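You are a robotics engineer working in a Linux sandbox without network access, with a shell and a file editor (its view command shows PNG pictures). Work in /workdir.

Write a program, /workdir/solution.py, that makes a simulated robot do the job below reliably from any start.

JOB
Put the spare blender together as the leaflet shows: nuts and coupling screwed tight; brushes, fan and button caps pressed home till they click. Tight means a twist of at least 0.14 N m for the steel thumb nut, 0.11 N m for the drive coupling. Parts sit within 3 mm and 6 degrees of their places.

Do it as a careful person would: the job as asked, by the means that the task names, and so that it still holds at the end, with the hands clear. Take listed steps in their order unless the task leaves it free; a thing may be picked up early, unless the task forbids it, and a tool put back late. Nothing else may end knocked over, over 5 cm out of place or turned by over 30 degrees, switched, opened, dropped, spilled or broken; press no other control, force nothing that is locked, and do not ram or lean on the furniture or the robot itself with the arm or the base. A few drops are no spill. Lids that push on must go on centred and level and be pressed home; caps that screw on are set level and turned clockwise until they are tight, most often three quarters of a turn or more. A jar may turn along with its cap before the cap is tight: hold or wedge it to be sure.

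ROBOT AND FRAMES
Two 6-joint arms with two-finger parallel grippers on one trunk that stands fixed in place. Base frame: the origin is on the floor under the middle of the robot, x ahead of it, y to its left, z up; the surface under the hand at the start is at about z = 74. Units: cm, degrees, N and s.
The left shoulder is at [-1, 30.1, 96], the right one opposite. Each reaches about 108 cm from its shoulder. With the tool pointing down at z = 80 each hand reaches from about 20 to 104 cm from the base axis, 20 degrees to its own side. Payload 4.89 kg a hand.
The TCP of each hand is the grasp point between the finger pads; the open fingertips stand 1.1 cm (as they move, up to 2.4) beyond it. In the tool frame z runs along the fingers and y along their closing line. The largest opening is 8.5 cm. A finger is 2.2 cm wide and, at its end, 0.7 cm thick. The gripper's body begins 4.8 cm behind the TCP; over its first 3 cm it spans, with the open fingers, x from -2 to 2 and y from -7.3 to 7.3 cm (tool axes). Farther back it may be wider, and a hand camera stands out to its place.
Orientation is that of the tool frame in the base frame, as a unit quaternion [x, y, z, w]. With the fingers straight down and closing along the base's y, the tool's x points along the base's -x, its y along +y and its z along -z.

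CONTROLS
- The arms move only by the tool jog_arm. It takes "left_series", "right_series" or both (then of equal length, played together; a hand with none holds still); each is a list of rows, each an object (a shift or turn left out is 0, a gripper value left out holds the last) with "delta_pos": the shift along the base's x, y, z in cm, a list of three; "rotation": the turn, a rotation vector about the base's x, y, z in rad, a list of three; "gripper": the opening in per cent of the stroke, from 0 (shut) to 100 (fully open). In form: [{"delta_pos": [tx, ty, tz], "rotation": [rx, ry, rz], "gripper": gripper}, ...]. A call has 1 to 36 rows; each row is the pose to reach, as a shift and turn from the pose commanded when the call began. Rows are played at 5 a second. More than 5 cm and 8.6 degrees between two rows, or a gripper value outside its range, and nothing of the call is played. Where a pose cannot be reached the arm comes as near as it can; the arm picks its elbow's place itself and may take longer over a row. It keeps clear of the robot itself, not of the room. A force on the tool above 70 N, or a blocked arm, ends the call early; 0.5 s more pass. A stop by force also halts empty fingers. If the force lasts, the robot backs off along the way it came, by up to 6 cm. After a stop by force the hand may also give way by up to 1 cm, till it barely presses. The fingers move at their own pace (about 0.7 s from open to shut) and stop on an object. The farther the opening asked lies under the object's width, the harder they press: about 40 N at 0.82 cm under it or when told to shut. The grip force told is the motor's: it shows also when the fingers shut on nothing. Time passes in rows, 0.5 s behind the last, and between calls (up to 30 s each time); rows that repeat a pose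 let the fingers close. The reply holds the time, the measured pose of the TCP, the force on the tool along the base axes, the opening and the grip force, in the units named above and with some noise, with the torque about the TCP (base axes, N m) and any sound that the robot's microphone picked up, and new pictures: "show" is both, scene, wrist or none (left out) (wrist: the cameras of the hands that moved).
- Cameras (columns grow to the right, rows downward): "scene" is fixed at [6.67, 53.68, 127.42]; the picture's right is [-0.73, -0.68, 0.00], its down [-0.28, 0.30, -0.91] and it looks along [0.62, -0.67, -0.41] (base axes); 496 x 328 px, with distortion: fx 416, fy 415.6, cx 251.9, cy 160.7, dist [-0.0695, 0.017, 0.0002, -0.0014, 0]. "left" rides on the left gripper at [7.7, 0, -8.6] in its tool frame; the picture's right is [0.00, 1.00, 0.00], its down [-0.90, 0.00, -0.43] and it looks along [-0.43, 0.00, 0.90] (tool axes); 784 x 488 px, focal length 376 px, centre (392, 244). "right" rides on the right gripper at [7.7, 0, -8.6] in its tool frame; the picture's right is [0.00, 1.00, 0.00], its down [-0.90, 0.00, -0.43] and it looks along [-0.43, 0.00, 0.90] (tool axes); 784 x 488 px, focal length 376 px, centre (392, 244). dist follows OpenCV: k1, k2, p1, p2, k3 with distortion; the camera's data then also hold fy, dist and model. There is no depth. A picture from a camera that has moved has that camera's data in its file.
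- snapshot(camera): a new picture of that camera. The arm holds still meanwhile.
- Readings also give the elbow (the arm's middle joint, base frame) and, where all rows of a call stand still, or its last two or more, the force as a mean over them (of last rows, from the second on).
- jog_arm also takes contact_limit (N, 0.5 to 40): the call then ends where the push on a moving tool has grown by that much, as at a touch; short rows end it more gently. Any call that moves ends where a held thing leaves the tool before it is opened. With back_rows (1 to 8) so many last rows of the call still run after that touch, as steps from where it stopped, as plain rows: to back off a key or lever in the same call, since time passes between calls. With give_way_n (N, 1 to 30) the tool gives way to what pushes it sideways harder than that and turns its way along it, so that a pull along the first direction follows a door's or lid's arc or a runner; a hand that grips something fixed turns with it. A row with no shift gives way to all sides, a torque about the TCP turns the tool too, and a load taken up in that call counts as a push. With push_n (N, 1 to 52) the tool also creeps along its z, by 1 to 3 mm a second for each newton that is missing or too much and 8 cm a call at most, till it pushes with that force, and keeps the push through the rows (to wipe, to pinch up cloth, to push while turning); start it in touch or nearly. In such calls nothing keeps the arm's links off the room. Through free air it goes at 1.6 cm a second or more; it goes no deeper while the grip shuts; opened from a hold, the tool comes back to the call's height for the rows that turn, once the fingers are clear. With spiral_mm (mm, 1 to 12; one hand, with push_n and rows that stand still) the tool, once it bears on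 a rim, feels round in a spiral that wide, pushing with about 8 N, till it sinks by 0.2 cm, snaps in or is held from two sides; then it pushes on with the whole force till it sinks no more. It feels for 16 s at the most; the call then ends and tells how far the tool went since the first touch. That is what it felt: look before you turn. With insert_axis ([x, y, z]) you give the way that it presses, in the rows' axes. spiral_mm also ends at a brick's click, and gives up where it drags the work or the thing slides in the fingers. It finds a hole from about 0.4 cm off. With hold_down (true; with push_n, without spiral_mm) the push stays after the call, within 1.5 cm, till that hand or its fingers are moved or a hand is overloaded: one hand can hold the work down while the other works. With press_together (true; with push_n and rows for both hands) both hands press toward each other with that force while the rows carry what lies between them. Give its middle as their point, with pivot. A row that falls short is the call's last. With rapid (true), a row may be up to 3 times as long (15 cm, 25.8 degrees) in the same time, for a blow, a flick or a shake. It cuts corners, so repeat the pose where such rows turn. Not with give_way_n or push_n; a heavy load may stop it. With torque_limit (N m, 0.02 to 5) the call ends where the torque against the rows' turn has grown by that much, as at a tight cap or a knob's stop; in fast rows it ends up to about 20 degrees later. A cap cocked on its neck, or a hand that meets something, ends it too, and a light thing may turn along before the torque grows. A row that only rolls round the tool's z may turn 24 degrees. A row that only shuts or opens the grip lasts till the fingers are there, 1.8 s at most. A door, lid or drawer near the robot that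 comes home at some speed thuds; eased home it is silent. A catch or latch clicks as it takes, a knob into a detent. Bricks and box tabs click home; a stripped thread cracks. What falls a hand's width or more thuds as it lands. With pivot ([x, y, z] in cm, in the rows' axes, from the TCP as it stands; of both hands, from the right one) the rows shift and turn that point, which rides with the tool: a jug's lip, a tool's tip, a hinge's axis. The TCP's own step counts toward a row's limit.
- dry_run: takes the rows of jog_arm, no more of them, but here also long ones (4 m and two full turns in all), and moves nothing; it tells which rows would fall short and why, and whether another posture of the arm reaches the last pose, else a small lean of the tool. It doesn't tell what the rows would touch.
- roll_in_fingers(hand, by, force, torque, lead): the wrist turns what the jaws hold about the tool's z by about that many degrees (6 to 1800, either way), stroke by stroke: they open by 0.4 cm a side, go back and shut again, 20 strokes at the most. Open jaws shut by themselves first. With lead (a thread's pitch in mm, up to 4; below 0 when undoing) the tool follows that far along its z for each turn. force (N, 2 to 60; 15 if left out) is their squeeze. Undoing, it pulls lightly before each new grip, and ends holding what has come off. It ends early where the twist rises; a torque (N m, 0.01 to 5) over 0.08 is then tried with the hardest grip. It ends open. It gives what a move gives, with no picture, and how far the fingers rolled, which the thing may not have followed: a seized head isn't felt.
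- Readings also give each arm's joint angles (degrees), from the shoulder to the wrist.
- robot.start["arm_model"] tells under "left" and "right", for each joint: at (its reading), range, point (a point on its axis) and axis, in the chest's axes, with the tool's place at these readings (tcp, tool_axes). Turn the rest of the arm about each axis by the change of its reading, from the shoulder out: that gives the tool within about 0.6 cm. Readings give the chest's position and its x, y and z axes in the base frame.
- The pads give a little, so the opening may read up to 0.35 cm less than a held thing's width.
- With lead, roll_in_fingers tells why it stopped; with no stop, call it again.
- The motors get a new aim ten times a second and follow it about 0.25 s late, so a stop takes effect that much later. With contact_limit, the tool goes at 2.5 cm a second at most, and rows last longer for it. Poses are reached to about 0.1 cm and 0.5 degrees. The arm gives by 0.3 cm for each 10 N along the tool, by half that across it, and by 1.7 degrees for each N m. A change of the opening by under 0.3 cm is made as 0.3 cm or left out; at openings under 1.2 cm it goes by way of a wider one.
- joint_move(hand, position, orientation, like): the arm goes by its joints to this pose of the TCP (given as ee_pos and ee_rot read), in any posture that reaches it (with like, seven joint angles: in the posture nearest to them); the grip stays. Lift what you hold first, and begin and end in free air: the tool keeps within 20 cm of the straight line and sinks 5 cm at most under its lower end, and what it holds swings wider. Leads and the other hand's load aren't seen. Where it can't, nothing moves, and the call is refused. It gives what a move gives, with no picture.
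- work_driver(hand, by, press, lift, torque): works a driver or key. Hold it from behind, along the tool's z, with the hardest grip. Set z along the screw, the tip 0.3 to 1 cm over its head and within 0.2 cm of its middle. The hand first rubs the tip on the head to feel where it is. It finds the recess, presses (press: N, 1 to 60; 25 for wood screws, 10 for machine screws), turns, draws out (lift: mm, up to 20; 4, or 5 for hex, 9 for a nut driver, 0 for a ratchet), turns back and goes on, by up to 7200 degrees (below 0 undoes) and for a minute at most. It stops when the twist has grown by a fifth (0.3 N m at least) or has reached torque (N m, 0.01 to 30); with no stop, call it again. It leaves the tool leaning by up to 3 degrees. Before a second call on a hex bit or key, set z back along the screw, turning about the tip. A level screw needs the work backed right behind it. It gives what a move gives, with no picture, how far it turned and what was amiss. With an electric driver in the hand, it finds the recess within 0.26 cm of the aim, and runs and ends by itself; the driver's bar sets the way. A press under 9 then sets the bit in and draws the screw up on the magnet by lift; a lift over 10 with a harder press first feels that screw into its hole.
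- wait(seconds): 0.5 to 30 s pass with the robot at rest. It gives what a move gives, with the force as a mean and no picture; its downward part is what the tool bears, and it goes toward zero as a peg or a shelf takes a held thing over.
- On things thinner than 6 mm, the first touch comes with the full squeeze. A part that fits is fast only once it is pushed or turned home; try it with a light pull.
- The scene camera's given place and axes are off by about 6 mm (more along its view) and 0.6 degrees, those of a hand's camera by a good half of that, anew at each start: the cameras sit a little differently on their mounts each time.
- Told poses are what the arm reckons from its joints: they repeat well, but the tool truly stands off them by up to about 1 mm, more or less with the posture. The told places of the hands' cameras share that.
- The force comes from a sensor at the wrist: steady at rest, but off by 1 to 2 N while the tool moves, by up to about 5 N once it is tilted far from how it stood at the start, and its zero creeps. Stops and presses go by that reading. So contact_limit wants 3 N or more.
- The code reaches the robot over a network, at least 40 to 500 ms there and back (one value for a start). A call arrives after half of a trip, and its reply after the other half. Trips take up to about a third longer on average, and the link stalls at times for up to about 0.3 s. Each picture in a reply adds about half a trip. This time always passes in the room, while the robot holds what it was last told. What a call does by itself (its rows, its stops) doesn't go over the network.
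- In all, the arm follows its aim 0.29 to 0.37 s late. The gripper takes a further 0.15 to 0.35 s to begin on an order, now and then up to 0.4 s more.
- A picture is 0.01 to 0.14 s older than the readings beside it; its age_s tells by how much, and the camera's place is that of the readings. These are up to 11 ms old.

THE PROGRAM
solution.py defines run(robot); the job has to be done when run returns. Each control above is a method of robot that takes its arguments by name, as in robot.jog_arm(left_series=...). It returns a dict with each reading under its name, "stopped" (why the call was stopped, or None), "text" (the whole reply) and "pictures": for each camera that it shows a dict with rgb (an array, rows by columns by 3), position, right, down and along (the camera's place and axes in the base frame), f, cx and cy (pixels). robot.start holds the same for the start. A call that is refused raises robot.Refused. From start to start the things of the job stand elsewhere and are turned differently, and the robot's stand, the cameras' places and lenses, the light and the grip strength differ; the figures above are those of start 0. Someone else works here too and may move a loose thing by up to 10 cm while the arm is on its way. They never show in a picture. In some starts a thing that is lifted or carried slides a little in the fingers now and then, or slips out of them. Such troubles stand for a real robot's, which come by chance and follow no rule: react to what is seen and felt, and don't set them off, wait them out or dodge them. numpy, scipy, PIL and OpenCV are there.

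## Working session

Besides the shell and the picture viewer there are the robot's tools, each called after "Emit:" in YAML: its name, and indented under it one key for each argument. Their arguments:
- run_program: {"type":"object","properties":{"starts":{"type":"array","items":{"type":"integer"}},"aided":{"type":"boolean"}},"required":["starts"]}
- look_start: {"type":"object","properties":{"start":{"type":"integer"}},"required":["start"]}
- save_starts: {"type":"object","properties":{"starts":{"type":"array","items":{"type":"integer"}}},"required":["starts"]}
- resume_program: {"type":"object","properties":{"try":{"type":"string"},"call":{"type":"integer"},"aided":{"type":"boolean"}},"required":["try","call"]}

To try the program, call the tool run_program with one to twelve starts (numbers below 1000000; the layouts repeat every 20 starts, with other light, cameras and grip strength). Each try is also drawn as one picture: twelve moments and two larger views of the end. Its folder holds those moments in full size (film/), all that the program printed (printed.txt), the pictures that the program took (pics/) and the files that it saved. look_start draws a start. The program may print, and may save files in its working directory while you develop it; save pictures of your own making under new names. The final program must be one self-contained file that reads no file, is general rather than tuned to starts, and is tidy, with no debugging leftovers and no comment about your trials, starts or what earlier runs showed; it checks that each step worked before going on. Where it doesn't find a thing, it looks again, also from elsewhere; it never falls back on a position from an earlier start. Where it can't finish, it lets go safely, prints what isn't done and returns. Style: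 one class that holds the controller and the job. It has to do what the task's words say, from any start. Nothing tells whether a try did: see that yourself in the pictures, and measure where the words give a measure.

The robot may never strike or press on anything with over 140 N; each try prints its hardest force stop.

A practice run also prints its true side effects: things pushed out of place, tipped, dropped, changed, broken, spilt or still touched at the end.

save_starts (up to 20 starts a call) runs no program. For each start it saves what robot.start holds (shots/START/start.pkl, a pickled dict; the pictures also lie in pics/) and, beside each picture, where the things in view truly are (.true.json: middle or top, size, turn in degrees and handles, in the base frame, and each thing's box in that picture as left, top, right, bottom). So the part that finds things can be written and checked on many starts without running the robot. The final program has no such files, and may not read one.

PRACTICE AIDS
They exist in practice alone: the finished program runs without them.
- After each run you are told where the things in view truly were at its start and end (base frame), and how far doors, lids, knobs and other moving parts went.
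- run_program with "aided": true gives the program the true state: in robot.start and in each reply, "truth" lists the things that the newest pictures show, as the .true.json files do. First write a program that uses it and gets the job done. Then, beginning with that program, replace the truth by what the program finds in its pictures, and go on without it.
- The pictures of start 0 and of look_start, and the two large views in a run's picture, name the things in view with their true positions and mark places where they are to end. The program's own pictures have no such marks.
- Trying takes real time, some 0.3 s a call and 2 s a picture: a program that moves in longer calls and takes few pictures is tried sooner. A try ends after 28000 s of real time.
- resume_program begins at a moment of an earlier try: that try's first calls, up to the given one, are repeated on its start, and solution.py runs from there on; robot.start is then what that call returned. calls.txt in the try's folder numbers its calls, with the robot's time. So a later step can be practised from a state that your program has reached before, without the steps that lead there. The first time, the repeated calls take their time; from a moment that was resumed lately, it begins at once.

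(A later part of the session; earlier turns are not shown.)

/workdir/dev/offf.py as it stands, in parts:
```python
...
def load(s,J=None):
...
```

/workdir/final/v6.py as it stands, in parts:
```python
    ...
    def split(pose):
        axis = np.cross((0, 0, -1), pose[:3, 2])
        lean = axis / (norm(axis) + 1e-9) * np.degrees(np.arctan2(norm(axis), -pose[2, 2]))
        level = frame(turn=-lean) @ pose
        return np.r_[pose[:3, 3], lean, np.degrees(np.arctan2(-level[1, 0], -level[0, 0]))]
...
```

View /workdir/view/end055.png

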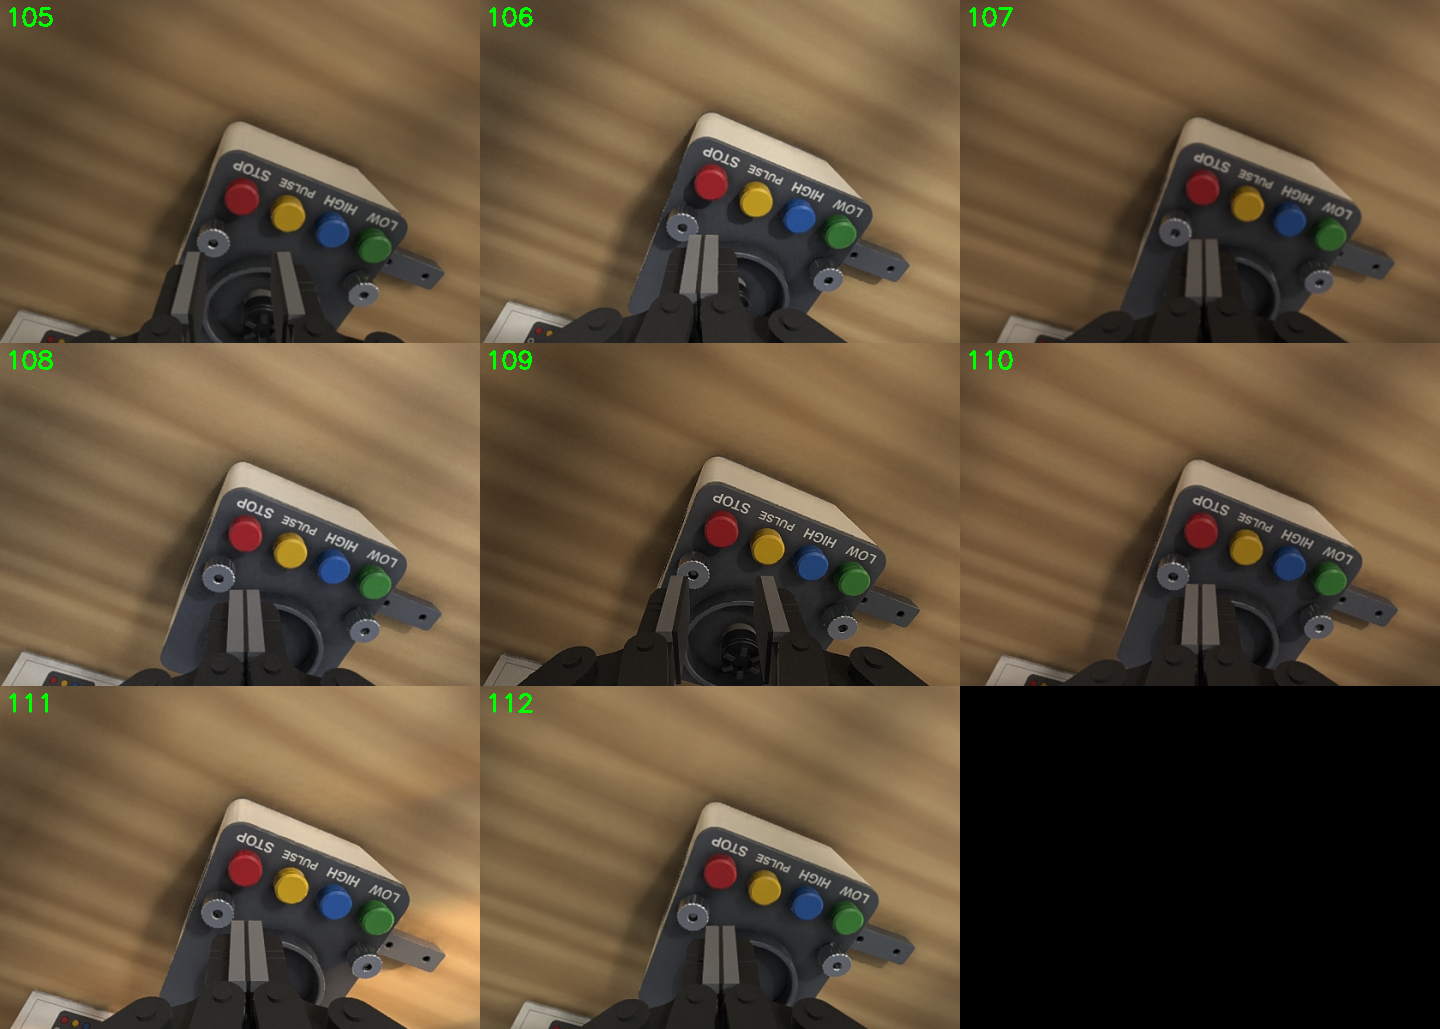

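```bash
cd /workdir && cat > /tmp/e1.py <<'E'
import glob,cv2,numpy as np,json,sys
run=sys.argv[1]; starts=[int(a) for a in sys.argv[2:]]
inner,ends=[],[]
for s in starts:
    fs=sorted(glob.glob(f'/workdir/runs/{run}_start{s}/pics/*_right.png'),key=lambda f:int(f.split('/')[-1].split('_')[0]))
    P=[json.load(open(f[:-3]+'json')) for f in fs]
    im=cv2.imread(fs[-1]); im=cv2.resize(im[0:400,112:672],(480,343),interpolation=cv2.INTER_AREA)
    cv2.putText(im,str(s),(5,25),0,0.8,(0,255,0),2); ends.append(im)
    first=min([int(l.split()[0]) for l in open(f'/workdir/runs/{run}_start{s}/calls.txt') if 'roll_in' in l] or [10**6])
    best=None
    for f in fs:
        n=int(f.split('/')[-1].split('_')[0])
        if n>first: break
        a=cv2.imread(f)[100:440,200:584].astype(float); b,g,r=a[...,0],a[...,1],a[...,2]
        green=((g>1.5*r)&(g>1.05*b)&(g>20)).mean(); orange=((r>1.7*g)&(g>1.4*b)&(r>50)).mean(); navy=((b>1.6*r)&(b>1.4*g)&(b>30)).mean()
        if green>0.004 and orange>0.0004 and navy>0.0003 and n>250: best=f
    im=cv2.imread(best or fs[0]); im=cv2.resize(im[60:460,112:672],(480,343),interpolation=cv2.INTER_AREA)
    im=(255*(im/255.)**0.7).astype('u1')
    cv2.putText(im,f"{s} {(best or '').split('/')[-1]}",(5,25),0,0.8,(0,255,0),2); inner.append(im)
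for name,t in (('in',inner),('end',ends)):
    t+= [np.zeros_like(t[0])]*(-len(t)%3)
    cv2.imwrite(f'/workdir/view/{name}{run}.png',np.vstack([np.hstack(t[i:i+3]) for i in range(0,len(t),3)]))
E
python3 /tmp/e1.py 055 105 106 107 108 109 110 111 112
```

```text
(no output)
```

View /workdir/view/in055.png

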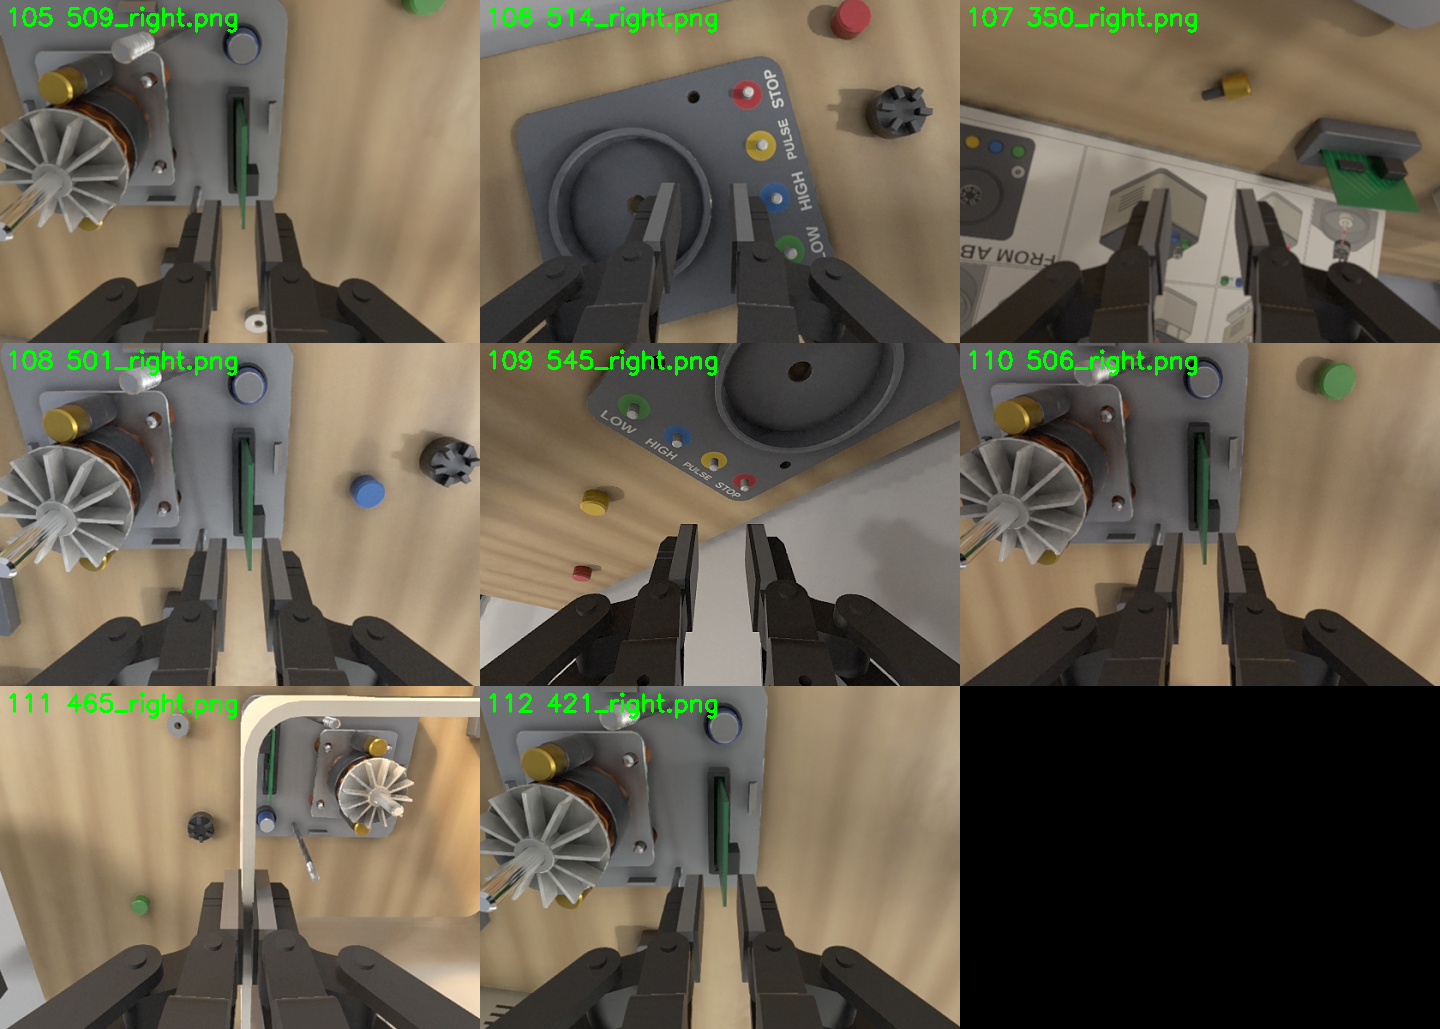

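Emit:
run_program:
  starts: [113,114,115,116,117,118,119,120]

```text
start 113: the program ran to its end; ended at 2030 s after 938 calls; force stops 0; side effects: none; picture: runs/056_start113/film.png
truly, at the start (base frame, cm): rubber mount middle [49.0, -7.9, 74.7], turned -134.0 degrees; rubber mount middle [63.3, -1.8, 74.7], turned 72.0 degrees; rubber mount middle [78.5, -7.1, 74.7], turned -37.0 degrees; rubber mount middle [76.7, -0.9, 74.7], turned -107.0 degrees; blender motor middle [84.0, -30.9, 79.2], turned 8.0 degrees; circuit board middle [83.8, -6.0, 77.0], turned -80.0 degrees; capacitor middle [71.8, 10.3, 75.6], turned 159.0 degrees; blender housing middle [85.2, 15.4, 78.6], turned -97.0 degrees; blender deck middle [79.0, -44.8, 75.1], turned -84.0 degrees; shaft seal middle [72.5, 19.0, 74.4], turned 66.0 degrees; carbon brush middle [54.0, -6.3, 74.7], turned 125.0 degrees; carbon brush middle [80.9, 1.5, 74.7], turned 135.0 degrees; cooling fan middle [83.2, -19.7, 74.7], turned -75.0 degrees; steel thumb nut middle [61.3, -29.0, 75.0], turned -129.0 degrees; steel thumb nut middle [61.0, -51.1, 75.0], turned -132.0 degrees; drive coupling middle [52.9, -30.0, 75.0], turned -95.0 degrees
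truly, at the end (base frame, cm): blender motor middle [71.2, -17.2, 82.1], turned 90.0 degrees; circuit board middle [62.8, -15.6, 78.5], turned -90.0 degrees; capacitor middle [63.3, -21.7, 77.2], turned 171.0 degrees; blender housing middle [68.9, -17.2, 80.2], turned 90.0 degrees; blender deck middle [69.0, -17.1, 85.9], turned -89.0 degrees; shaft seal middle [71.2, -17.2, 85.8], turned 66.0 degrees; carbon brush middle [71.2, -20.5, 80.7], turned 47.0 degrees; cooling fan middle [71.2, -17.2, 83.3], turned -14.0 degrees; steel thumb nut middle [66.4, -22.7, 86.4], turned 163.0 degrees; steel thumb nut middle [66.4, -11.7, 86.4], turned -168.0 degrees; drive coupling middle [71.2, -17.2, 87.3], turned -35.0 degrees; green button cap middle [63.1, -12.4, 86.1], turned -127.0 degrees; blue button cap middle [63.2, -15.6, 86.1], turned -23.0 degrees; yellow button cap middle [63.2, -18.8, 86.1], turned -66.0 degrees; red button cap middle [63.3, -22.0, 86.1], turned 71.0 degrees; oak stave middle [62.1, 45.3, 78.2], turned -90.0 degrees
Mishap with the mount: the right hand was stopped on its way.
Mishap with the brush: the right hand was stopped on its way.
Mishap with the brush: the right hand was stopped on its way.
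Mishap with the brush: the brush is not where it was.
The blender is put together.

start 114: the program ran to its end; ended at 2149 s after 876 calls; force stops 0; side effects: none; picture: runs/056_start114/film.png
truly, at the start (base frame, cm): rubber mount middle [56.1, 11.3, 74.7], turned -105.0 degrees; rubber mount middle [34.2, -22.0, 74.7], turned 157.0 degrees; rubber mount middle [40.0, -13.2, 74.7], turned -12.0 degrees; rubber mount middle [59.9, 9.4, 74.7], turned 93.0 degrees; blender motor middle [50.8, -37.8, 79.1], turned 92.0 degrees; circuit board middle [76.3, -14.5, 77.0], turned -79.0 degrees; capacitor middle [73.4, 17.0, 75.6], turned 124.0 degrees; blender housing middle [71.8, 4.4, 78.6], turned 11.0 degrees; blender deck middle [70.5, -53.5, 75.1], turned 90.0 degrees; shaft seal middle [58.0, 4.7, 74.4], turned -77.0 degrees; carbon brush middle [45.9, -0.7, 74.7], turned 77.0 degrees; carbon brush middle [53.8, -6.7, 74.7], turned -53.0 degrees; cooling fan middle [61.0, -37.0, 74.7], turned -30.0 degrees; steel thumb nut middle [71.1, -17.2, 75.0], turned 92.0 degrees; steel thumb nut middle [55.8, -51.2, 75.0], turned 147.0 degrees; drive coupling middle [75.6, -33.1, 75.0], turned 5.0 degrees
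truly, at the end (base frame, cm): circuit board middle [52.8, -20.4, 78.5], turned -91.0 degrees; blender housing middle [59.0, -22.0, 80.2], turned -91.0 degrees; blender deck middle [59.0, -22.1, 85.9], turned -91.0 degrees; shaft seal middle [61.2, -22.0, 85.8], turned -53.0 degrees; steel thumb nut middle [56.3, -27.5, 86.4], turned 151.0 degrees; steel thumb nut middle [56.4, -16.5, 86.4], turned 148.0 degrees; drive coupling middle [61.1, -22.0, 87.3], turned 17.0 degrees; green button cap middle [53.3, -17.2, 86.1], turned -142.0 degrees; blue button cap middle [53.3, -20.4, 86.1], turned -127.0 degrees; yellow button cap middle [53.2, -23.6, 86.2], turned -106.0 degrees; red button cap middle [53.2, -26.8, 86.1], turned -112.0 degrees; oak stave middle [52.1, 31.2, 78.2], turned -90.0 degrees; oak stave middle [56.9, 35.7, 78.2], turned -90.0 degrees; oak stave middle [56.9, 31.2, 78.2], turned -90.0 degrees; oak stave middle [52.1, 26.7, 78.2], turned -90.0 degrees; stave block middle [54.5, 33.5, 74.9], turned -90.0 degrees
Mishap with the deck: the deck is not where it was.
The blender is put together.

start 115: the program ran to its end; ended at 2102 s after 973 calls; force stops 0; side effects: none; picture: runs/056_start115/film.png
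truly, at the start (base frame, cm): rubber mount middle [64.4, 12.0, 74.7], turned -100.0 degrees; rubber mount middle [60.4, 12.3, 74.7], turned -76.0 degrees; rubber mount middle [51.5, -13.4, 74.7], turned -3.0 degrees; rubber mount middle [47.2, 14.7, 74.7], turned 10.0 degrees; blender motor middle [55.6, -31.1, 79.2], turned -122.0 degrees; circuit board middle [82.7, -10.0, 77.0], turned -80.0 degrees; capacitor middle [75.3, -7.7, 75.6], turned 33.0 degrees; blender housing middle [76.9, 16.4, 78.6], turned -82.0 degrees; blender deck middle [76.2, -48.8, 75.1], turned 8.0 degrees; shaft seal middle [51.9, -0.5, 74.4], turned -58.0 degrees; carbon brush middle [43.0, 9.8, 74.7], turned -50.0 degrees; carbon brush middle [63.4, -30.9, 74.7], turned -100.0 degrees; cooling fan middle [71.2, -33.3, 74.7], turned -49.0 degrees; steel thumb nut middle [82.7, -35.2, 75.0], turned 153.0 degrees; steel thumb nut middle [79.6, -29.1, 75.0], turned -70.0 degrees; drive coupling middle [78.3, -22.9, 75.0], turned -23.0 degrees
truly, at the end (base frame, cm): circuit board middle [57.8, -15.4, 78.5], turned -90.0 degrees; blender housing middle [64.0, -17.1, 80.2], turned -90.0 degrees; blender deck middle [64.0, -17.1, 85.9], turned -90.0 degrees; shaft seal middle [66.2, -17.1, 85.8], turned -82.0 degrees; steel thumb nut middle [61.4, -11.5, 86.4], turned 25.0 degrees; steel thumb nut middle [61.3, -22.5, 86.4], turned 39.0 degrees; drive coupling middle [66.2, -17.1, 87.3], turned -167.0 degrees; green button cap middle [58.2, -12.3, 86.1], turned -4.0 degrees; blue button cap middle [58.2, -15.5, 86.1], turned 157.0 degrees; yellow button cap middle [58.1, -18.7, 86.1], turned 57.0 degrees; red button cap middle [58.1, -21.9, 86.1], turned 60.0 degrees; oak stave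 middle [57.1, 40.8, 78.2], turned -90.0 degrees; oak stave middle [57.1, 36.3, 78.2], turned -90.0 degrees; oak stave middle [61.9, 45.3, 78.2], turned -90.0 degrees; oak stave middle [57.1, 31.8, 78.2], turned -90.0 degrees; oak stave middle [61.9, 40.8, 78.2], turned -90.0 degrees
Mishap with the nut: the right hand was stopped on its way.
Mishap with the nut: the right hand was stopped on its way.
Mishap with the nut: the nut is not where it was.
Mishap with the green: the green is not in the fingers.
Mishap with the green: the green is not where it was.
The blender is put together.

start 116: the program ran to its end; ended at 1956 s after 892 calls; force stops 0; side effects: none; picture: runs/056_start116/film.png
truly, at the start (base frame, cm): rubber mount middle [75.3, -8.7, 74.7], turned -169.0 degrees; rubber mount middle [50.7, -12.0, 74.7], turned -1.0 degrees; rubber mount middle [77.8, 4.0, 74.7], turned 54.0 degrees; rubber mount middle [55.4, 0.5, 74.7], turned 59.0 degrees; blender motor middle [76.1, -35.4, 79.2], turned -49.0 degrees; circuit board middle [78.5, -16.9, 77.0], turned -92.0 degrees; capacitor middle [54.1, -5.2, 75.6], turned 106.0 degrees; blender housing middle [79.0, 15.3, 78.6], turned -86.0 degrees; blender deck middle [83.2, -50.6, 75.1], turned 90.0 degrees; shaft seal middle [56.3, 14.6, 74.4], turned -161.0 degrees; carbon brush middle [45.7, -15.1, 74.7], turned 144.0 degrees; carbon brush middle [79.6, -1.3, 74.7], turned 61.0 degrees; cooling fan middle [63.7, -41.0, 74.7], turned 3.0 degrees; steel thumb nut middle [50.7, -38.5, 75.0], turned -119.0 degrees; steel thumb nut middle [63.2, -27.6, 75.0], turned -175.0 degrees; drive coupling middle [50.6, -48.9, 75.0], turned -10.0 degrees
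truly, at the end (base frame, cm): rubber mount middle [68.9, -14.3, 76.3], turned 166.0 degrees; blender motor middle [66.1, -17.1, 82.1], turned 90.0 degrees; circuit board middle [57.8, -15.4, 78.5], turned -90.0 degrees; blender housing middle [64.0, -17.0, 80.2], turned -90.0 degrees; blender deck middle [64.0, -17.0, 85.9], turned -90.0 degrees; shaft seal middle [66.2, -17.0, 85.8], turned 157.0 degrees; carbon brush middle [66.2, -20.4, 80.7], turned -140.0 degrees; steel thumb nut middle [61.4, -22.5, 86.4], turned -73.0 degrees; steel thumb nut middle [61.4, -11.5, 86.4], turned -20.0 degrees; drive coupling middle [66.1, -17.1, 87.3], turned -44.0 degrees; green button cap middle [58.2, -12.2, 86.1], turned 74.0 degrees; blue button cap middle [58.2, -15.4, 86.1], turned 140.0 degrees; yellow button cap middle [58.2, -18.6, 86.1], turned 72.0 degrees; red button cap middle [58.2, -21.8, 86.1], turned 127.0 degrees; oak stave middle [57.1, 45.3, 78.2], turned -90.0 degrees; oak stave middle [57.1, 40.8, 78.2], turned -90.0 degrees
Mishap with the mount: the mount is not in the fingers.
Mishap with the mount: the mount is not where it was.
The blender is put together.

start 117: the program ran to its end; ended at 2006 s after 946 calls; force stops 0; side effects: none; picture: runs/056_start117/film.png
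truly, at the start (base frame, cm): rubber mount middle [79.6, -5.5, 74.7], turned -4.0 degrees; rubber mount middle [69.7, 23.4, 74.7], turned 148.0 degrees; rubber mount middle [66.7, -2.2, 74.7], turned -37.0 degrees; rubber mount middle [58.0, -35.3, 74.7], turned 79.0 degrees; blender motor middle [89.7, -19.8, 79.1], turned 36.0 degrees; circuit board middle [82.4, 2.8, 77.0], turned -95.0 degrees; capacitor middle [63.3, 9.7, 75.6], turned 51.0 degrees; blender housing middle [98.2, 16.5, 78.6], turned 82.0 degrees; blender deck middle [84.9, -46.5, 75.1], turned -88.0 degrees; shaft seal middle [60.5, 19.2, 74.4], turned 172.0 degrees; carbon brush middle [92.0, -9.8, 74.7], turned 170.0 degrees; carbon brush middle [68.7, 3.2, 74.7], turned -64.0 degrees; cooling fan middle [80.4, -32.8, 74.7], turned -116.0 degrees; steel thumb nut middle [53.7, -18.0, 75.0], turned 72.0 degrees; steel thumb nut middle [69.9, -43.7, 75.0], turned -88.0 degrees; drive coupling middle [65.1, -45.3, 75.0], turned 89.0 degrees
truly, at the end (base frame, cm): rubber mount middle [73.3, -14.3, 76.3], turned -114.0 degrees; blender motor middle [76.1, -17.1, 82.1], turned 90.0 degrees; circuit board middle [67.7, -15.4, 78.5], turned -90.0 degrees; blender housing middle [73.9, -17.1, 80.2], turned 90.0 degrees; blender deck middle [73.9, -17.0, 85.9], turned -90.0 degrees; carbon brush middle [76.1, -20.4, 80.8], turned 124.0 degrees; steel thumb nut middle [71.3, -22.6, 86.4], turned -24.0 degrees; steel thumb nut middle [71.3, -11.6, 86.4], turned -85.0 degrees; drive coupling middle [76.1, -17.1, 87.3], turned -165.0 degrees; green button cap middle [68.2, -12.1, 86.1], turned -168.0 degrees; blue button cap middle [68.1, -15.3, 86.1], turned -147.0 degrees; yellow button cap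 middle [68.1, -18.5, 86.1], turned -23.0 degrees; red button cap middle [68.1, -21.7, 86.1], turned -72.0 degrees; oak stave middle [67.1, 40.8, 78.2], turned -90.0 degrees; oak stave middle [67.1, 36.3, 78.2], turned -90.0 degrees; oak stave middle [67.1, 31.8, 78.2], turned -90.0 degrees
Mishap with the nut: the nut is not in the fingers.
Mishap with the blue: the right hand was stopped on its way.
The blender is put together.

start 118: the program ran to its end; ended at 2022 s after 894 calls; force stops 0; side effects: none; picture: runs/056_start118/film.png
truly, at the start (base frame, cm): rubber mount middle [54.5, -1.3, 74.7], turned -52.0 degrees; rubber mount middle [45.7, 0.9, 74.7], turned -123.0 degrees; rubber mount middle [47.4, -14.4, 74.7], turned 180.0 degrees; rubber mount middle [69.0, -6.4, 74.7], turned 147.0 degrees; blender motor middle [72.1, -31.3, 79.1], turned 80.0 degrees; circuit board middle [78.8, -5.9, 77.0], turned -94.0 degrees; capacitor middle [73.6, -6.8, 75.6], turned -59.0 degrees; blender housing middle [81.1, 15.3, 78.6], turned 106.0 degrees; blender deck middle [82.1, -49.4, 75.1], turned -81.0 degrees; shaft seal middle [71.0, 2.8, 74.4], turned 163.0 degrees; carbon brush middle [83.6, 3.3, 74.7], turned -113.0 degrees; carbon brush middle [39.4, -8.4, 74.7], turned -176.0 degrees; cooling fan middle [80.0, -15.2, 74.7], turned -111.0 degrees; steel thumb nut middle [55.8, -46.7, 75.0], turned -154.0 degrees; steel thumb nut middle [78.7, -22.9, 75.0], turned -130.0 degrees; drive coupling middle [46.4, -21.9, 75.0], turned 133.0 degrees
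truly, at the end (base frame, cm): blender motor middle [66.1, -17.0, 82.1], turned 91.0 degrees; circuit board middle [57.8, -15.4, 78.5], turned -90.0 degrees; capacitor middle [58.2, -21.5, 77.2], turned -71.0 degrees; blender housing middle [63.9, -17.0, 80.2], turned 90.0 degrees; blender deck middle [64.0, -17.0, 85.9], turned -90.0 degrees; shaft seal middle [66.1, -17.0, 85.8], turned 152.0 degrees; carbon brush middle [66.2, -20.3, 80.8], turned -11.0 degrees; carbon brush middle [66.0, -13.6, 80.7], turned 74.0 degrees; cooling fan middle [66.1, -17.0, 83.3], turned -98.0 degrees; steel thumb nut middle [61.3, -11.5, 86.4], turned 168.0 degrees; steel thumb nut middle [61.3, -22.5, 86.4], turned 98.0 degrees; drive coupling middle [66.1, -17.0, 87.3], turned -157.0 degrees; green button cap middle [58.1, -12.3, 86.1], turned -59.0 degrees; blue button cap middle [58.2, -15.5, 86.1], turned -76.0 degrees; yellow button cap middle [58.2, -18.7, 86.1], turned -131.0 degrees; red button cap middle [58.1, -21.8, 86.2], turned 98.0 degrees
Mishap with the brush: the right hand was stopped on its way.
The blender is put together.

start 119: the program ran to its end; ended at 1900 s after 855 calls; force stops 0; side effects: none; picture: runs/056_start119/film.png
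truly, at the start (base frame, cm): rubber mount middle [49.6, 5.1, 74.7], turned -169.0 degrees; rubber mount middle [51.3, 14.7, 74.7], turned -178.0 degrees; rubber mount middle [53.9, -1.8, 74.7], turned 144.0 degrees; rubber mount middle [60.0, -38.1, 74.7], turned -40.0 degrees; blender motor middle [78.1, -25.6, 79.1], turned 92.0 degrees; circuit board middle [78.1, -8.5, 77.0], turned -109.0 degrees; capacitor middle [56.0, 17.2, 75.6], turned -156.0 degrees; blender housing middle [80.3, 14.9, 78.6], turned -94.0 degrees; blender deck middle [76.0, -46.5, 75.1], turned -79.0 degrees; shaft seal middle [56.0, -7.2, 74.4], turned -85.0 degrees; carbon brush middle [60.8, 12.6, 74.7], turned 131.0 degrees; carbon brush middle [51.1, -17.7, 74.7], turned 96.0 degrees; cooling fan middle [76.7, 2.7, 74.7], turned -179.0 degrees; steel thumb nut middle [45.9, -23.6, 75.0], turned -55.0 degrees; steel thumb nut middle [54.9, -27.9, 75.0], turned -118.0 degrees; drive coupling middle [55.0, -43.6, 75.0], turned 118.0 degrees
truly, at the end (base frame, cm): circuit board middle [57.8, -15.4, 78.5], turned -90.0 degrees; blender housing middle [64.0, -16.9, 80.2], turned -90.0 degrees; blender deck middle [64.0, -17.0, 85.9], turned -90.0 degrees; shaft seal middle [66.2, -17.0, 85.8], turned 47.0 degrees; cooling fan middle [66.2, -17.0, 83.3], turned -156.0 degrees; steel thumb nut middle [61.3, -22.5, 86.4], turned -28.0 degrees; steel thumb nut middle [61.4, -11.5, 86.4], turned 117.0 degrees; drive coupling middle [66.2, -17.0, 87.3], turned 158.0 degrees; green button cap middle [58.2, -12.2, 86.1], turned -47.0 degrees; blue button cap middle [58.2, -15.4, 86.1], turned 58.0 degrees; yellow button cap middle [58.2, -18.6, 86.1], turned 88.0 degrees; red button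 cap middle [58.2, -21.8, 86.1], turned 80.0 degrees; oak stave middle [57.1, 45.2, 78.2], turned -90.0 degrees; oak stave middle [57.1, 40.7, 78.2], turned -90.0 degrees; oak stave middle [57.1, 36.2, 78.2], turned -90.0 degrees; oak stave middle [61.9, 45.2, 78.2], turned -90.0 degrees
Mishap with the board: the right hand was stopped on its way.
The blender is put together.

start 120: the program ran to its end; ended at 1941 s after 928 calls; force stops 0; side effects: none; picture: runs/056_start120/film.png
truly, at the start (base frame, cm): rubber mount middle [52.2, 6.1, 74.7], turned 128.0 degrees; rubber mount middle [60.0, -18.1, 74.7], turned -147.0 degrees; rubber mount middle [91.3, -19.2, 74.7], turned -19.0 degrees; rubber mount middle [82.5, -3.2, 74.7], turned -116.0 degrees; blender motor middle [84.3, -40.6, 79.2], turned -168.0 degrees; circuit board middle [89.3, -12.0, 77.0], turned -90.0 degrees; capacitor middle [78.7, -6.6, 75.6], turned 156.0 degrees; blender housing middle [86.8, 10.1, 78.6], turned -99.0 degrees; blender deck middle [89.7, -54.8, 75.1], turned -85.0 degrees; shaft seal middle [59.3, -6.1, 74.4], turned 162.0 degrees; carbon brush middle [52.4, -18.1, 74.7], turned -53.0 degrees; carbon brush middle [55.0, -10.7, 74.7], turned -79.0 degrees; cooling fan middle [88.4, -26.6, 74.7], turned -127.0 degrees; steel thumb nut middle [74.9, -51.2, 75.0], turned 3.0 degrees; steel thumb nut middle [83.4, -11.5, 75.0], turned -159.0 degrees; drive coupling middle [51.4, -43.6, 75.0], turned 12.0 degrees
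truly, at the end (base frame, cm): rubber mount middle [78.9, -19.2, 76.3], turned -112.0 degrees; rubber mount middle [78.9, -24.6, 76.3], turned -176.0 degrees; circuit board middle [67.8, -20.4, 78.5], turned -90.0 degrees; capacitor middle [68.3, -26.5, 77.2], turned 168.0 degrees; blender housing middle [74.0, -21.9, 80.2], turned 91.0 degrees; blender deck middle [74.0, -22.0, 85.9], turned -89.0 degrees; cooling fan middle [76.2, -21.9, 83.3], turned -68.0 degrees; steel thumb nut middle [71.3, -16.5, 86.4], turned 14.0 degrees; steel thumb nut middle [71.4, -27.5, 86.4], turned -117.0 degrees; drive coupling middle [76.2, -21.9, 87.3], turned -47.0 degrees; green button cap middle [68.2, -17.2, 86.1], turned 76.0 degrees; blue button cap middle [68.2, -20.4, 86.1], turned -164.0 degrees; yellow button cap middle [68.2, -23.6, 86.1], turned -111.0 degrees; red button cap middle [68.2, -26.8, 86.1], turned 130.0 degrees; oak stave middle [67.1, 40.3, 78.2], turned -90.0 degrees; oak stave middle [67.1, 35.8, 78.2], turned -90.0 degrees
Mishap with the brush: the brush is not in the fingers.
Mishap with the brush: the brush is not where it was.
The blender is put together.
```

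```bash
cd /workdir && cat > /tmp/e2.py <<'E'
import glob,cv2,numpy as np,json,sys
PL={105:(59,-22),106:(59,-22),107:(64,-17),108:(69,-22),109:(74,-27),110:(64,-17),111:(59,-22),112:(64,-17),113:(69,-17.2),114:(59,-22),115:(64,-17),116:(64,-17),117:(74,-17),118:(64,-17),119:(64,-17),120:(74,-22)}
def proj(p,x):
    d=np.array(x)-p['position']; z=d@p['along']
    return np.array([p['cx']+p['f']*(d@p['right'])/z,p['cy']+p['f']*(d@p['down'])/z]),z
def sheet(name,t,cols):
    t=t+[np.zeros_like(t[0])]*(-len(t)%cols)
    cv2.imwrite(f'/workdir/view/{name}.png',np.vstack([np.hstack(t[i:i+cols]) for i in range(0,len(t),cols)]))
inner,ends=[],[]
for s in (106,107,109,113,114,115,116,117,118,119,120):
    d=glob.glob(f'/workdir/runs/05[56]_start{s}')[0]
    fs=sorted(glob.glob(d+'/pics/*_right.png'),key=lambda f:int(f.split('/')[-1].split('_')[0]))
    if s>112:
        im=cv2.resize(cv2.imread(fs[-1])[0:400,112:672],(480,343),interpolation=cv2.INTER_AREA)
        cv2.putText(im,str(s),(5,25),0,0.8,(0,255,0),2); ends.append(im)
    x,y=PL[s]; best=None
    for f in fs:
        p=json.load(open(f[:-3]+'json')); u,z=proj(p,(x-5.5,y+1.6,79)); m,zm=proj(p,(x,y,80))
        if not(5<z<24 and 30<u[0]<754 and 30<u[1]<458 and 120<m[0]<664 and 60<m[1]<400): continue
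        im=cv2.imread(f); a=im[int(u[1])-25:int(u[1])+25,int(u[0])-25:int(u[0])+25].astype(float); b,g,r=a[...,0],a[...,1],a[...,2]
        v,_=proj(p,(x+2.2,y,84.3)); v=v.astype(int).clip(20,(763,467)); fan=im[v[1]-20:v[1]+20,v[0]-20:v[0]+20].mean()
        if ((g>1.5*r)&(g>1.05*b)&(g>15)).mean()>0.03 and fan>85: best=f,im,m
    f,im,m=best; x0=int(np.clip(m[0]-252,0,280)); y0=int(np.clip(m[1]-180,0,128))
    im=(255*(cv2.resize(im[y0:y0+360,x0:x0+504],(448,320),interpolation=cv2.INTER_AREA)/255.)**0.7).astype('u1')
    cv2.putText(im,f"{s} {f.split('/')[-1]}",(5,25),0,0.7,(0,255,0),2); inner.append(im)
sheet('in056',inner,3); sheet('end056',ends,3)
E
python3 /tmp/e2.py; for s in $(seq 105 120); do d=$(ls -d runs/05[56]_start$s); echo $s rolls $(grep -c roll_in $d/calls.txt) mishaps $(grep -c Mishap $d/printed.txt); done; cmp solution.py runs/056_start120/solution.py && cmp solution.py final/solution.py && echo same
```

```text
105 rolls 11 mishaps 4
106 rolls 11 mishaps 0
107 rolls 11 mishaps 0
108 rolls 11 mishaps 3
109 rolls 11 mishaps 3
110 rolls 11 mishaps 4
111 rolls 11 mishaps 0
112 rolls 11 mishaps 0
113 rolls 11 mishaps 4
114 rolls 11 mishaps 1
115 rolls 11 mishaps 5
116 rolls 11 mishaps 2
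117 rolls 11 mishaps 2
118 rolls 11 mishaps 1
119 rolls 11 mishaps 1
120 rolls 11 mishaps 2
same
```

View /workdir/view/in056.png

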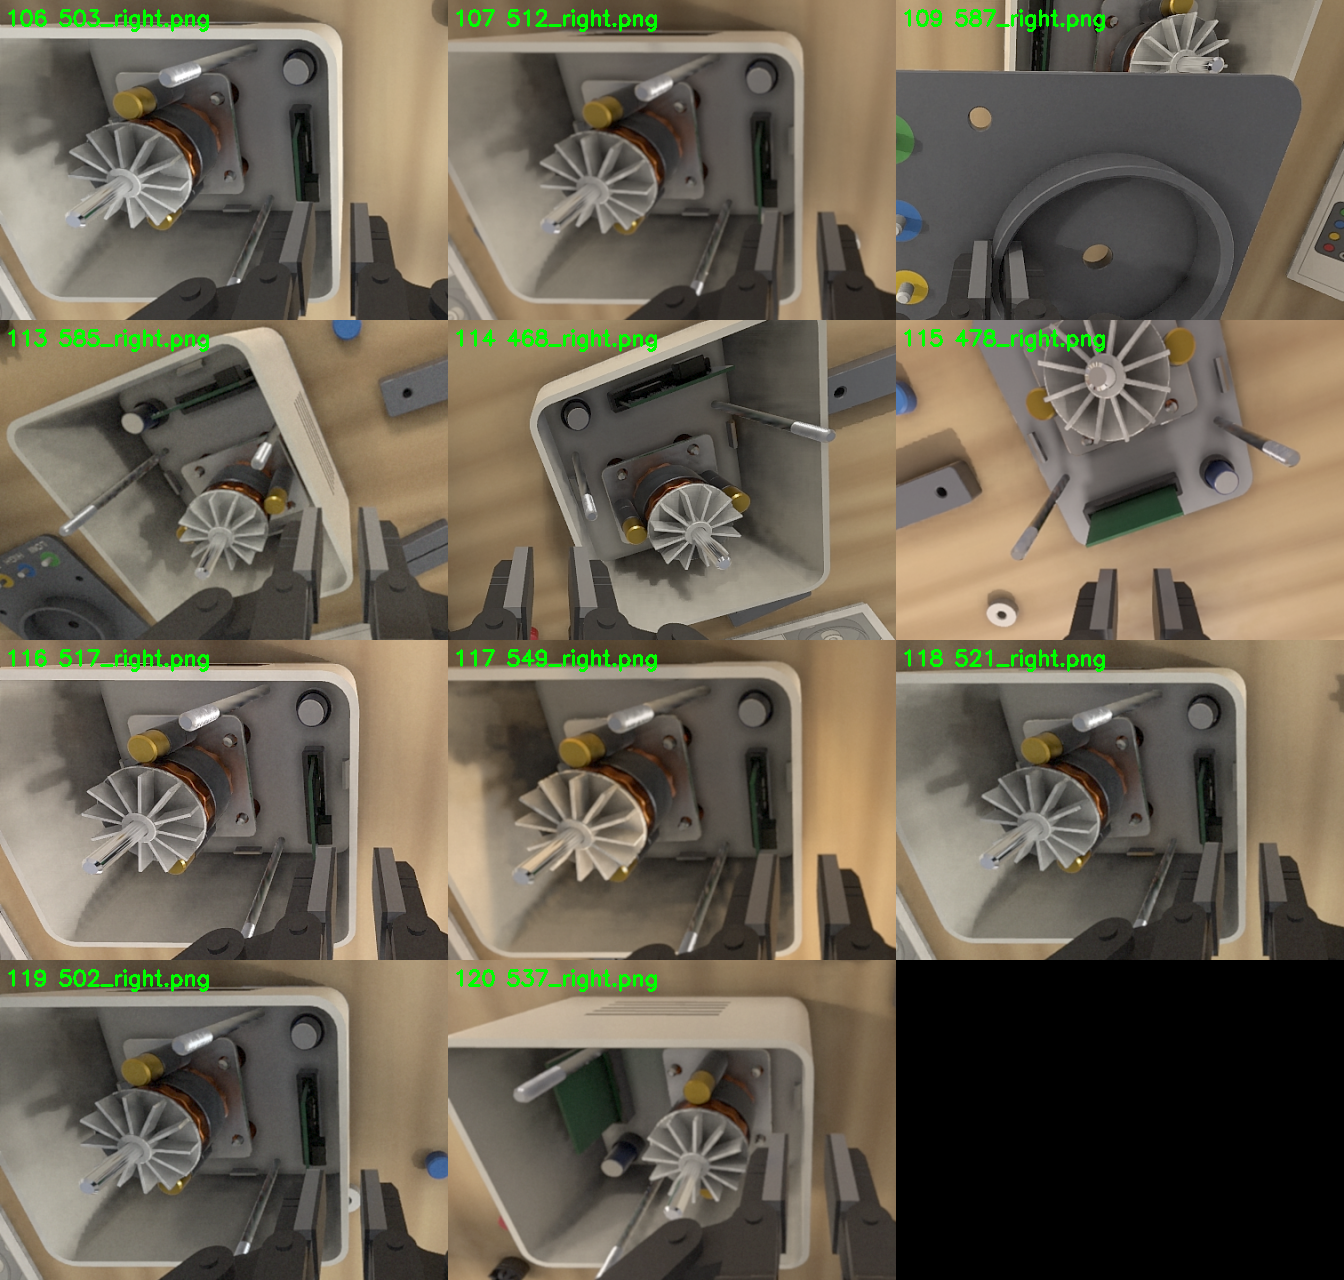

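View /workdir/view/end056.png

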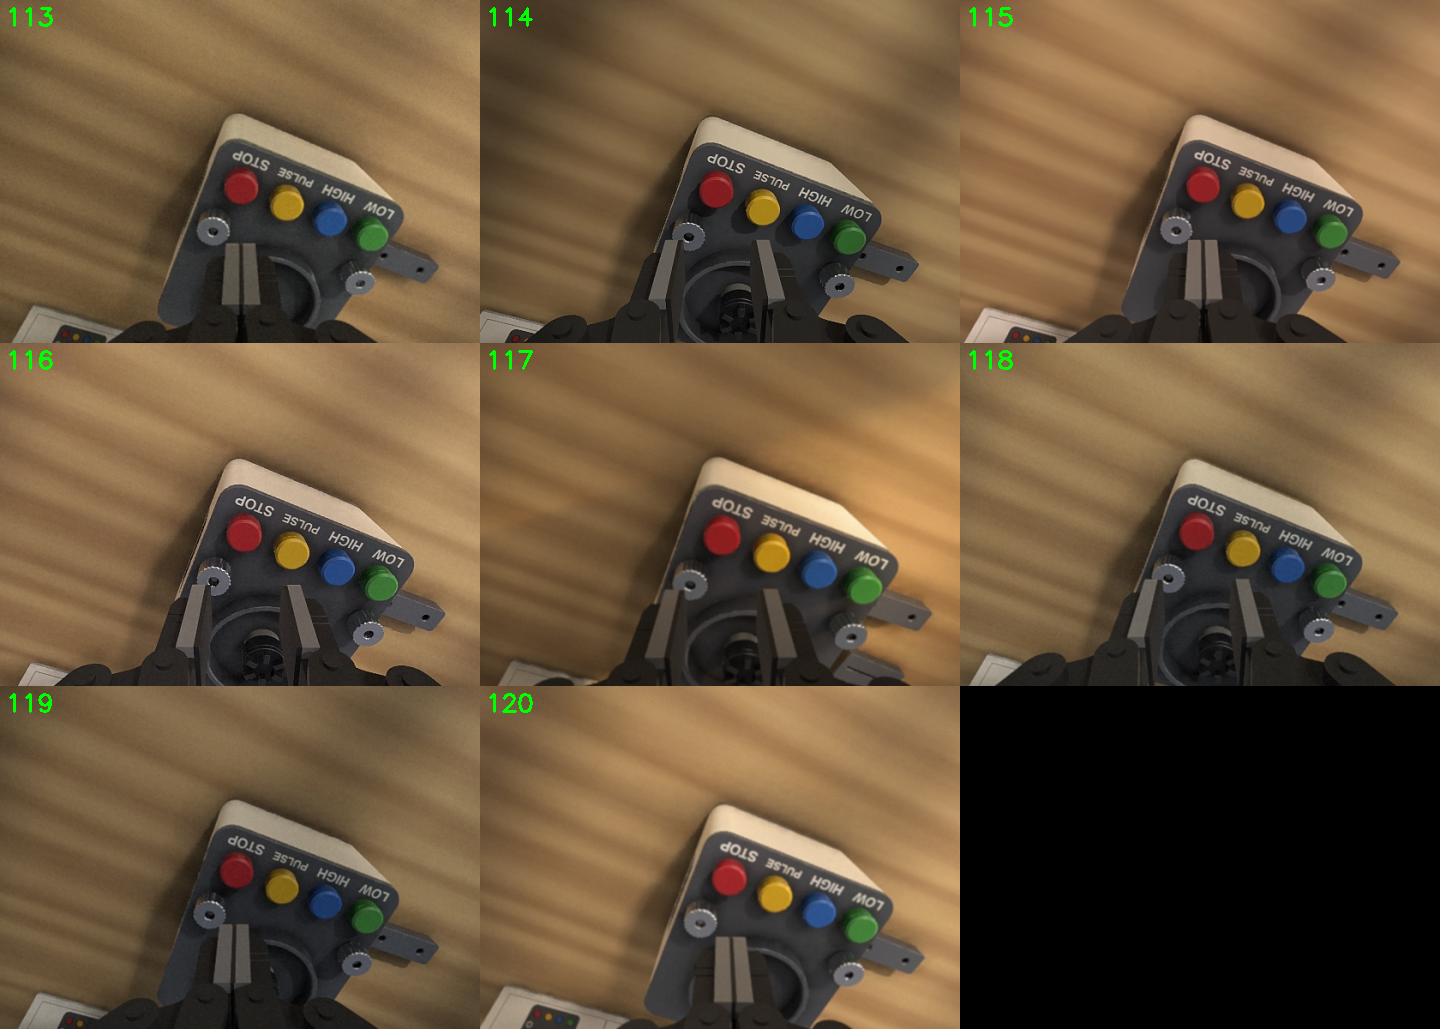

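```bash
cd /workdir && cut -d' ' -f4- runs/05[56]_start*/calls.txt | sed 's/[0-9.]\+/N/g' | sort | uniq -c | sort -rn | head; cat runs/05[56]_start*/printed.txt | sed 's/with the [a-z]*/with X/; s/: the [a-z]* is/: it is/' | sort | uniq -c; grep -n -i "start [0-9]\|trial\|debug\|truth\|open(" solution.py; python3 - <<'E'
import glob,cv2,numpy as np
fs=sorted(glob.glob('runs/055_start109/pics/*_right.png'),key=lambda f:int(f.split('/')[-1].split('_')[0]))
fs=[f for f in fs if 440<int(f.split('/')[-1].split('_')[0])<580][-20:]
t=[]
for f in fs:
    im=(255*(cv2.resize(cv2.imread(f),(360,224),interpolation=cv2.INTER_AREA)/255.)**0.7).astype('u1'); cv2.putText(im,f.split('/')[-1][:3],(5,20),0,0.6,(0,255,0),2); t.append(im)
t+=[np.zeros_like(t[0])]*(-len(t)%4)
cv2.imwrite('view/s109.png',np.vstack([np.hstack(t[i:i+4]) for i in range(0,len(t),4)]))
E
grep -h -i -A1 "stopped" runs/04[14]_*/log.txt runs/03[579]_*/log.txt 2>/dev/null | grep -i "stop" | sed 's/[0-9.-]\+/N/g' | cut -c1-140 | sort | uniq -c | sort -rn | head -12
```

```text
  11240 jog_arm
   2971 snapshot
    176 roll_in_fingers
     10 Mishap with X: it is not in the fingers.
     11 Mishap with X: it is not where it was.
     11 Mishap with X: the right hand was stopped on its way.
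     16 The blender is put together.
615:            trial = turned(pose, (0, 0, yaw))
616:            points, ways = self.contour(view, [(solids, trial @ offset) for solids, offset in bodies], screens, 6)
619:                best = scores.max(), shifted(trial, shifts[scores.argmax()])
    419    #N jog_arm stopped in row N (right hand): touch
     12    #N roll_in_fingers fingers rolled: N | strokes: N | stopped: the twist at the wrist rose to the torque asked for
     11    #N jog_arm the right tool went since the first touch: [N, N, N] | stopped in row N (right hand): it sank and bears again, or is held from
      9    #N jog_arm stopped in row N (right hand): the held thing left the tool; the commanded pose is now the measured one
      7    #N jog_arm stopped in row N (left hand): touch
      4 !!!! RuntimeError('the right hand was stopped on its way') #N 
      3    #N jog_arm stopped in row N: touch
      2    #N jog_arm heard: thud | stopped in row N (right hand): the held thing left the tool; the commanded pose is now the measured one
      1 MISHAP yellow the right hand was stopped on its way #N
      1 MISHAP fan the right hand was stopped on its way #N
      1    #N jog_arm stopped in row N (right hand): the force on the tool passed its limit at N N (the readings are from after the stop); the comma
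```

View /workdir/view/s109.png

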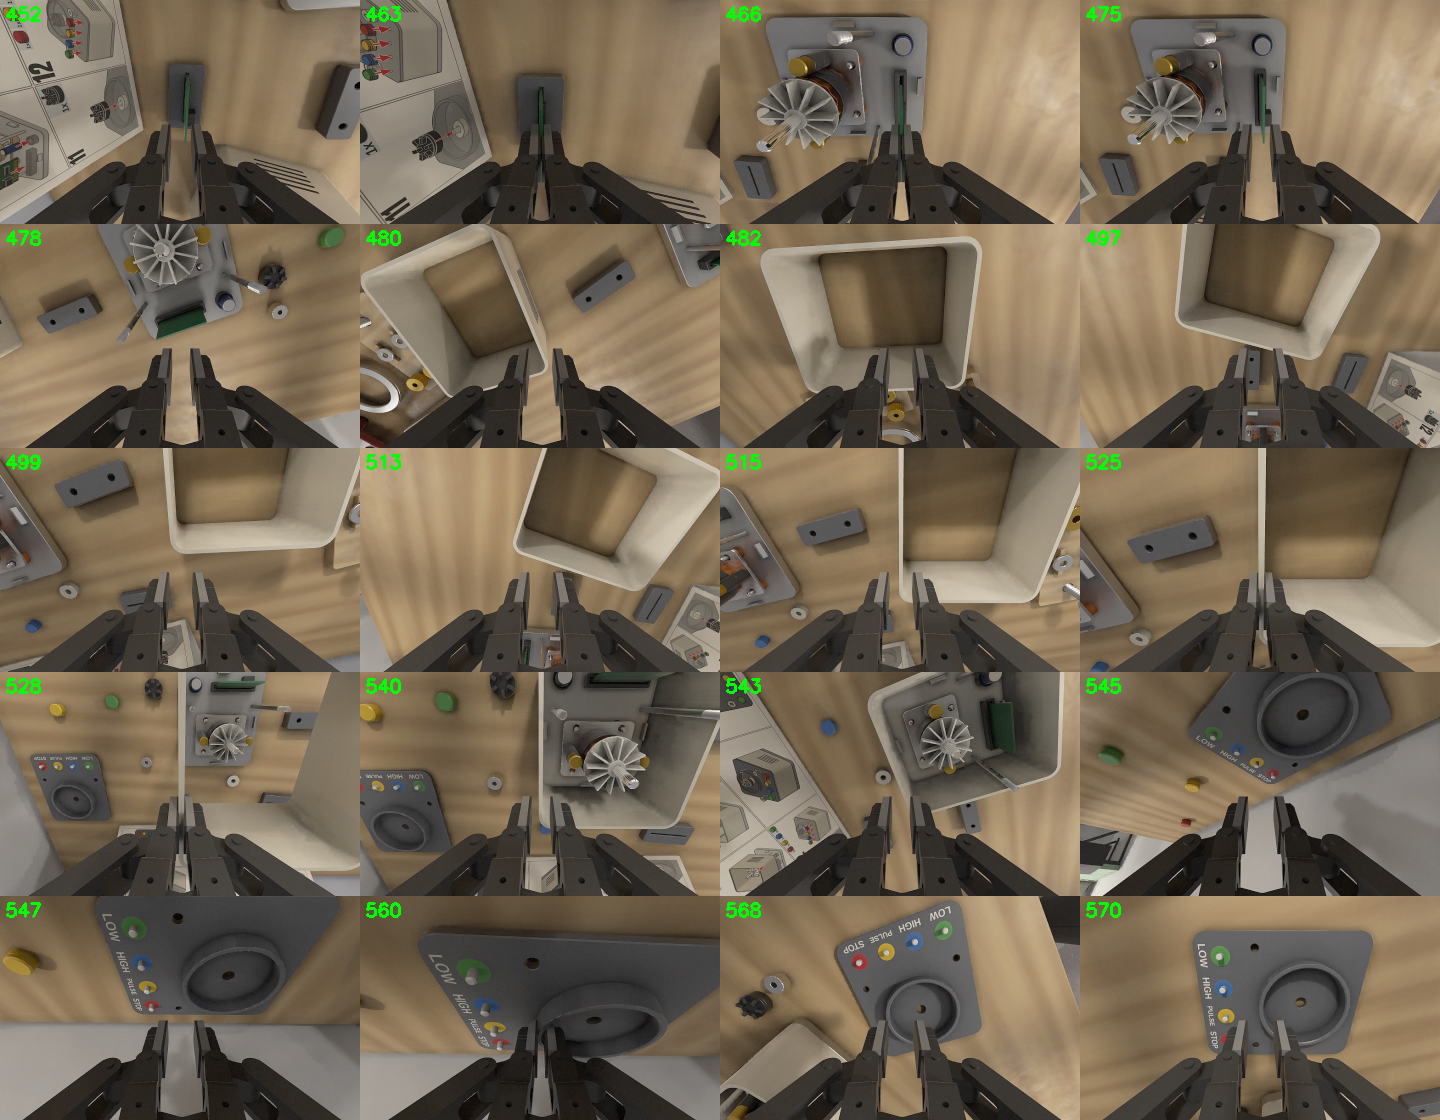

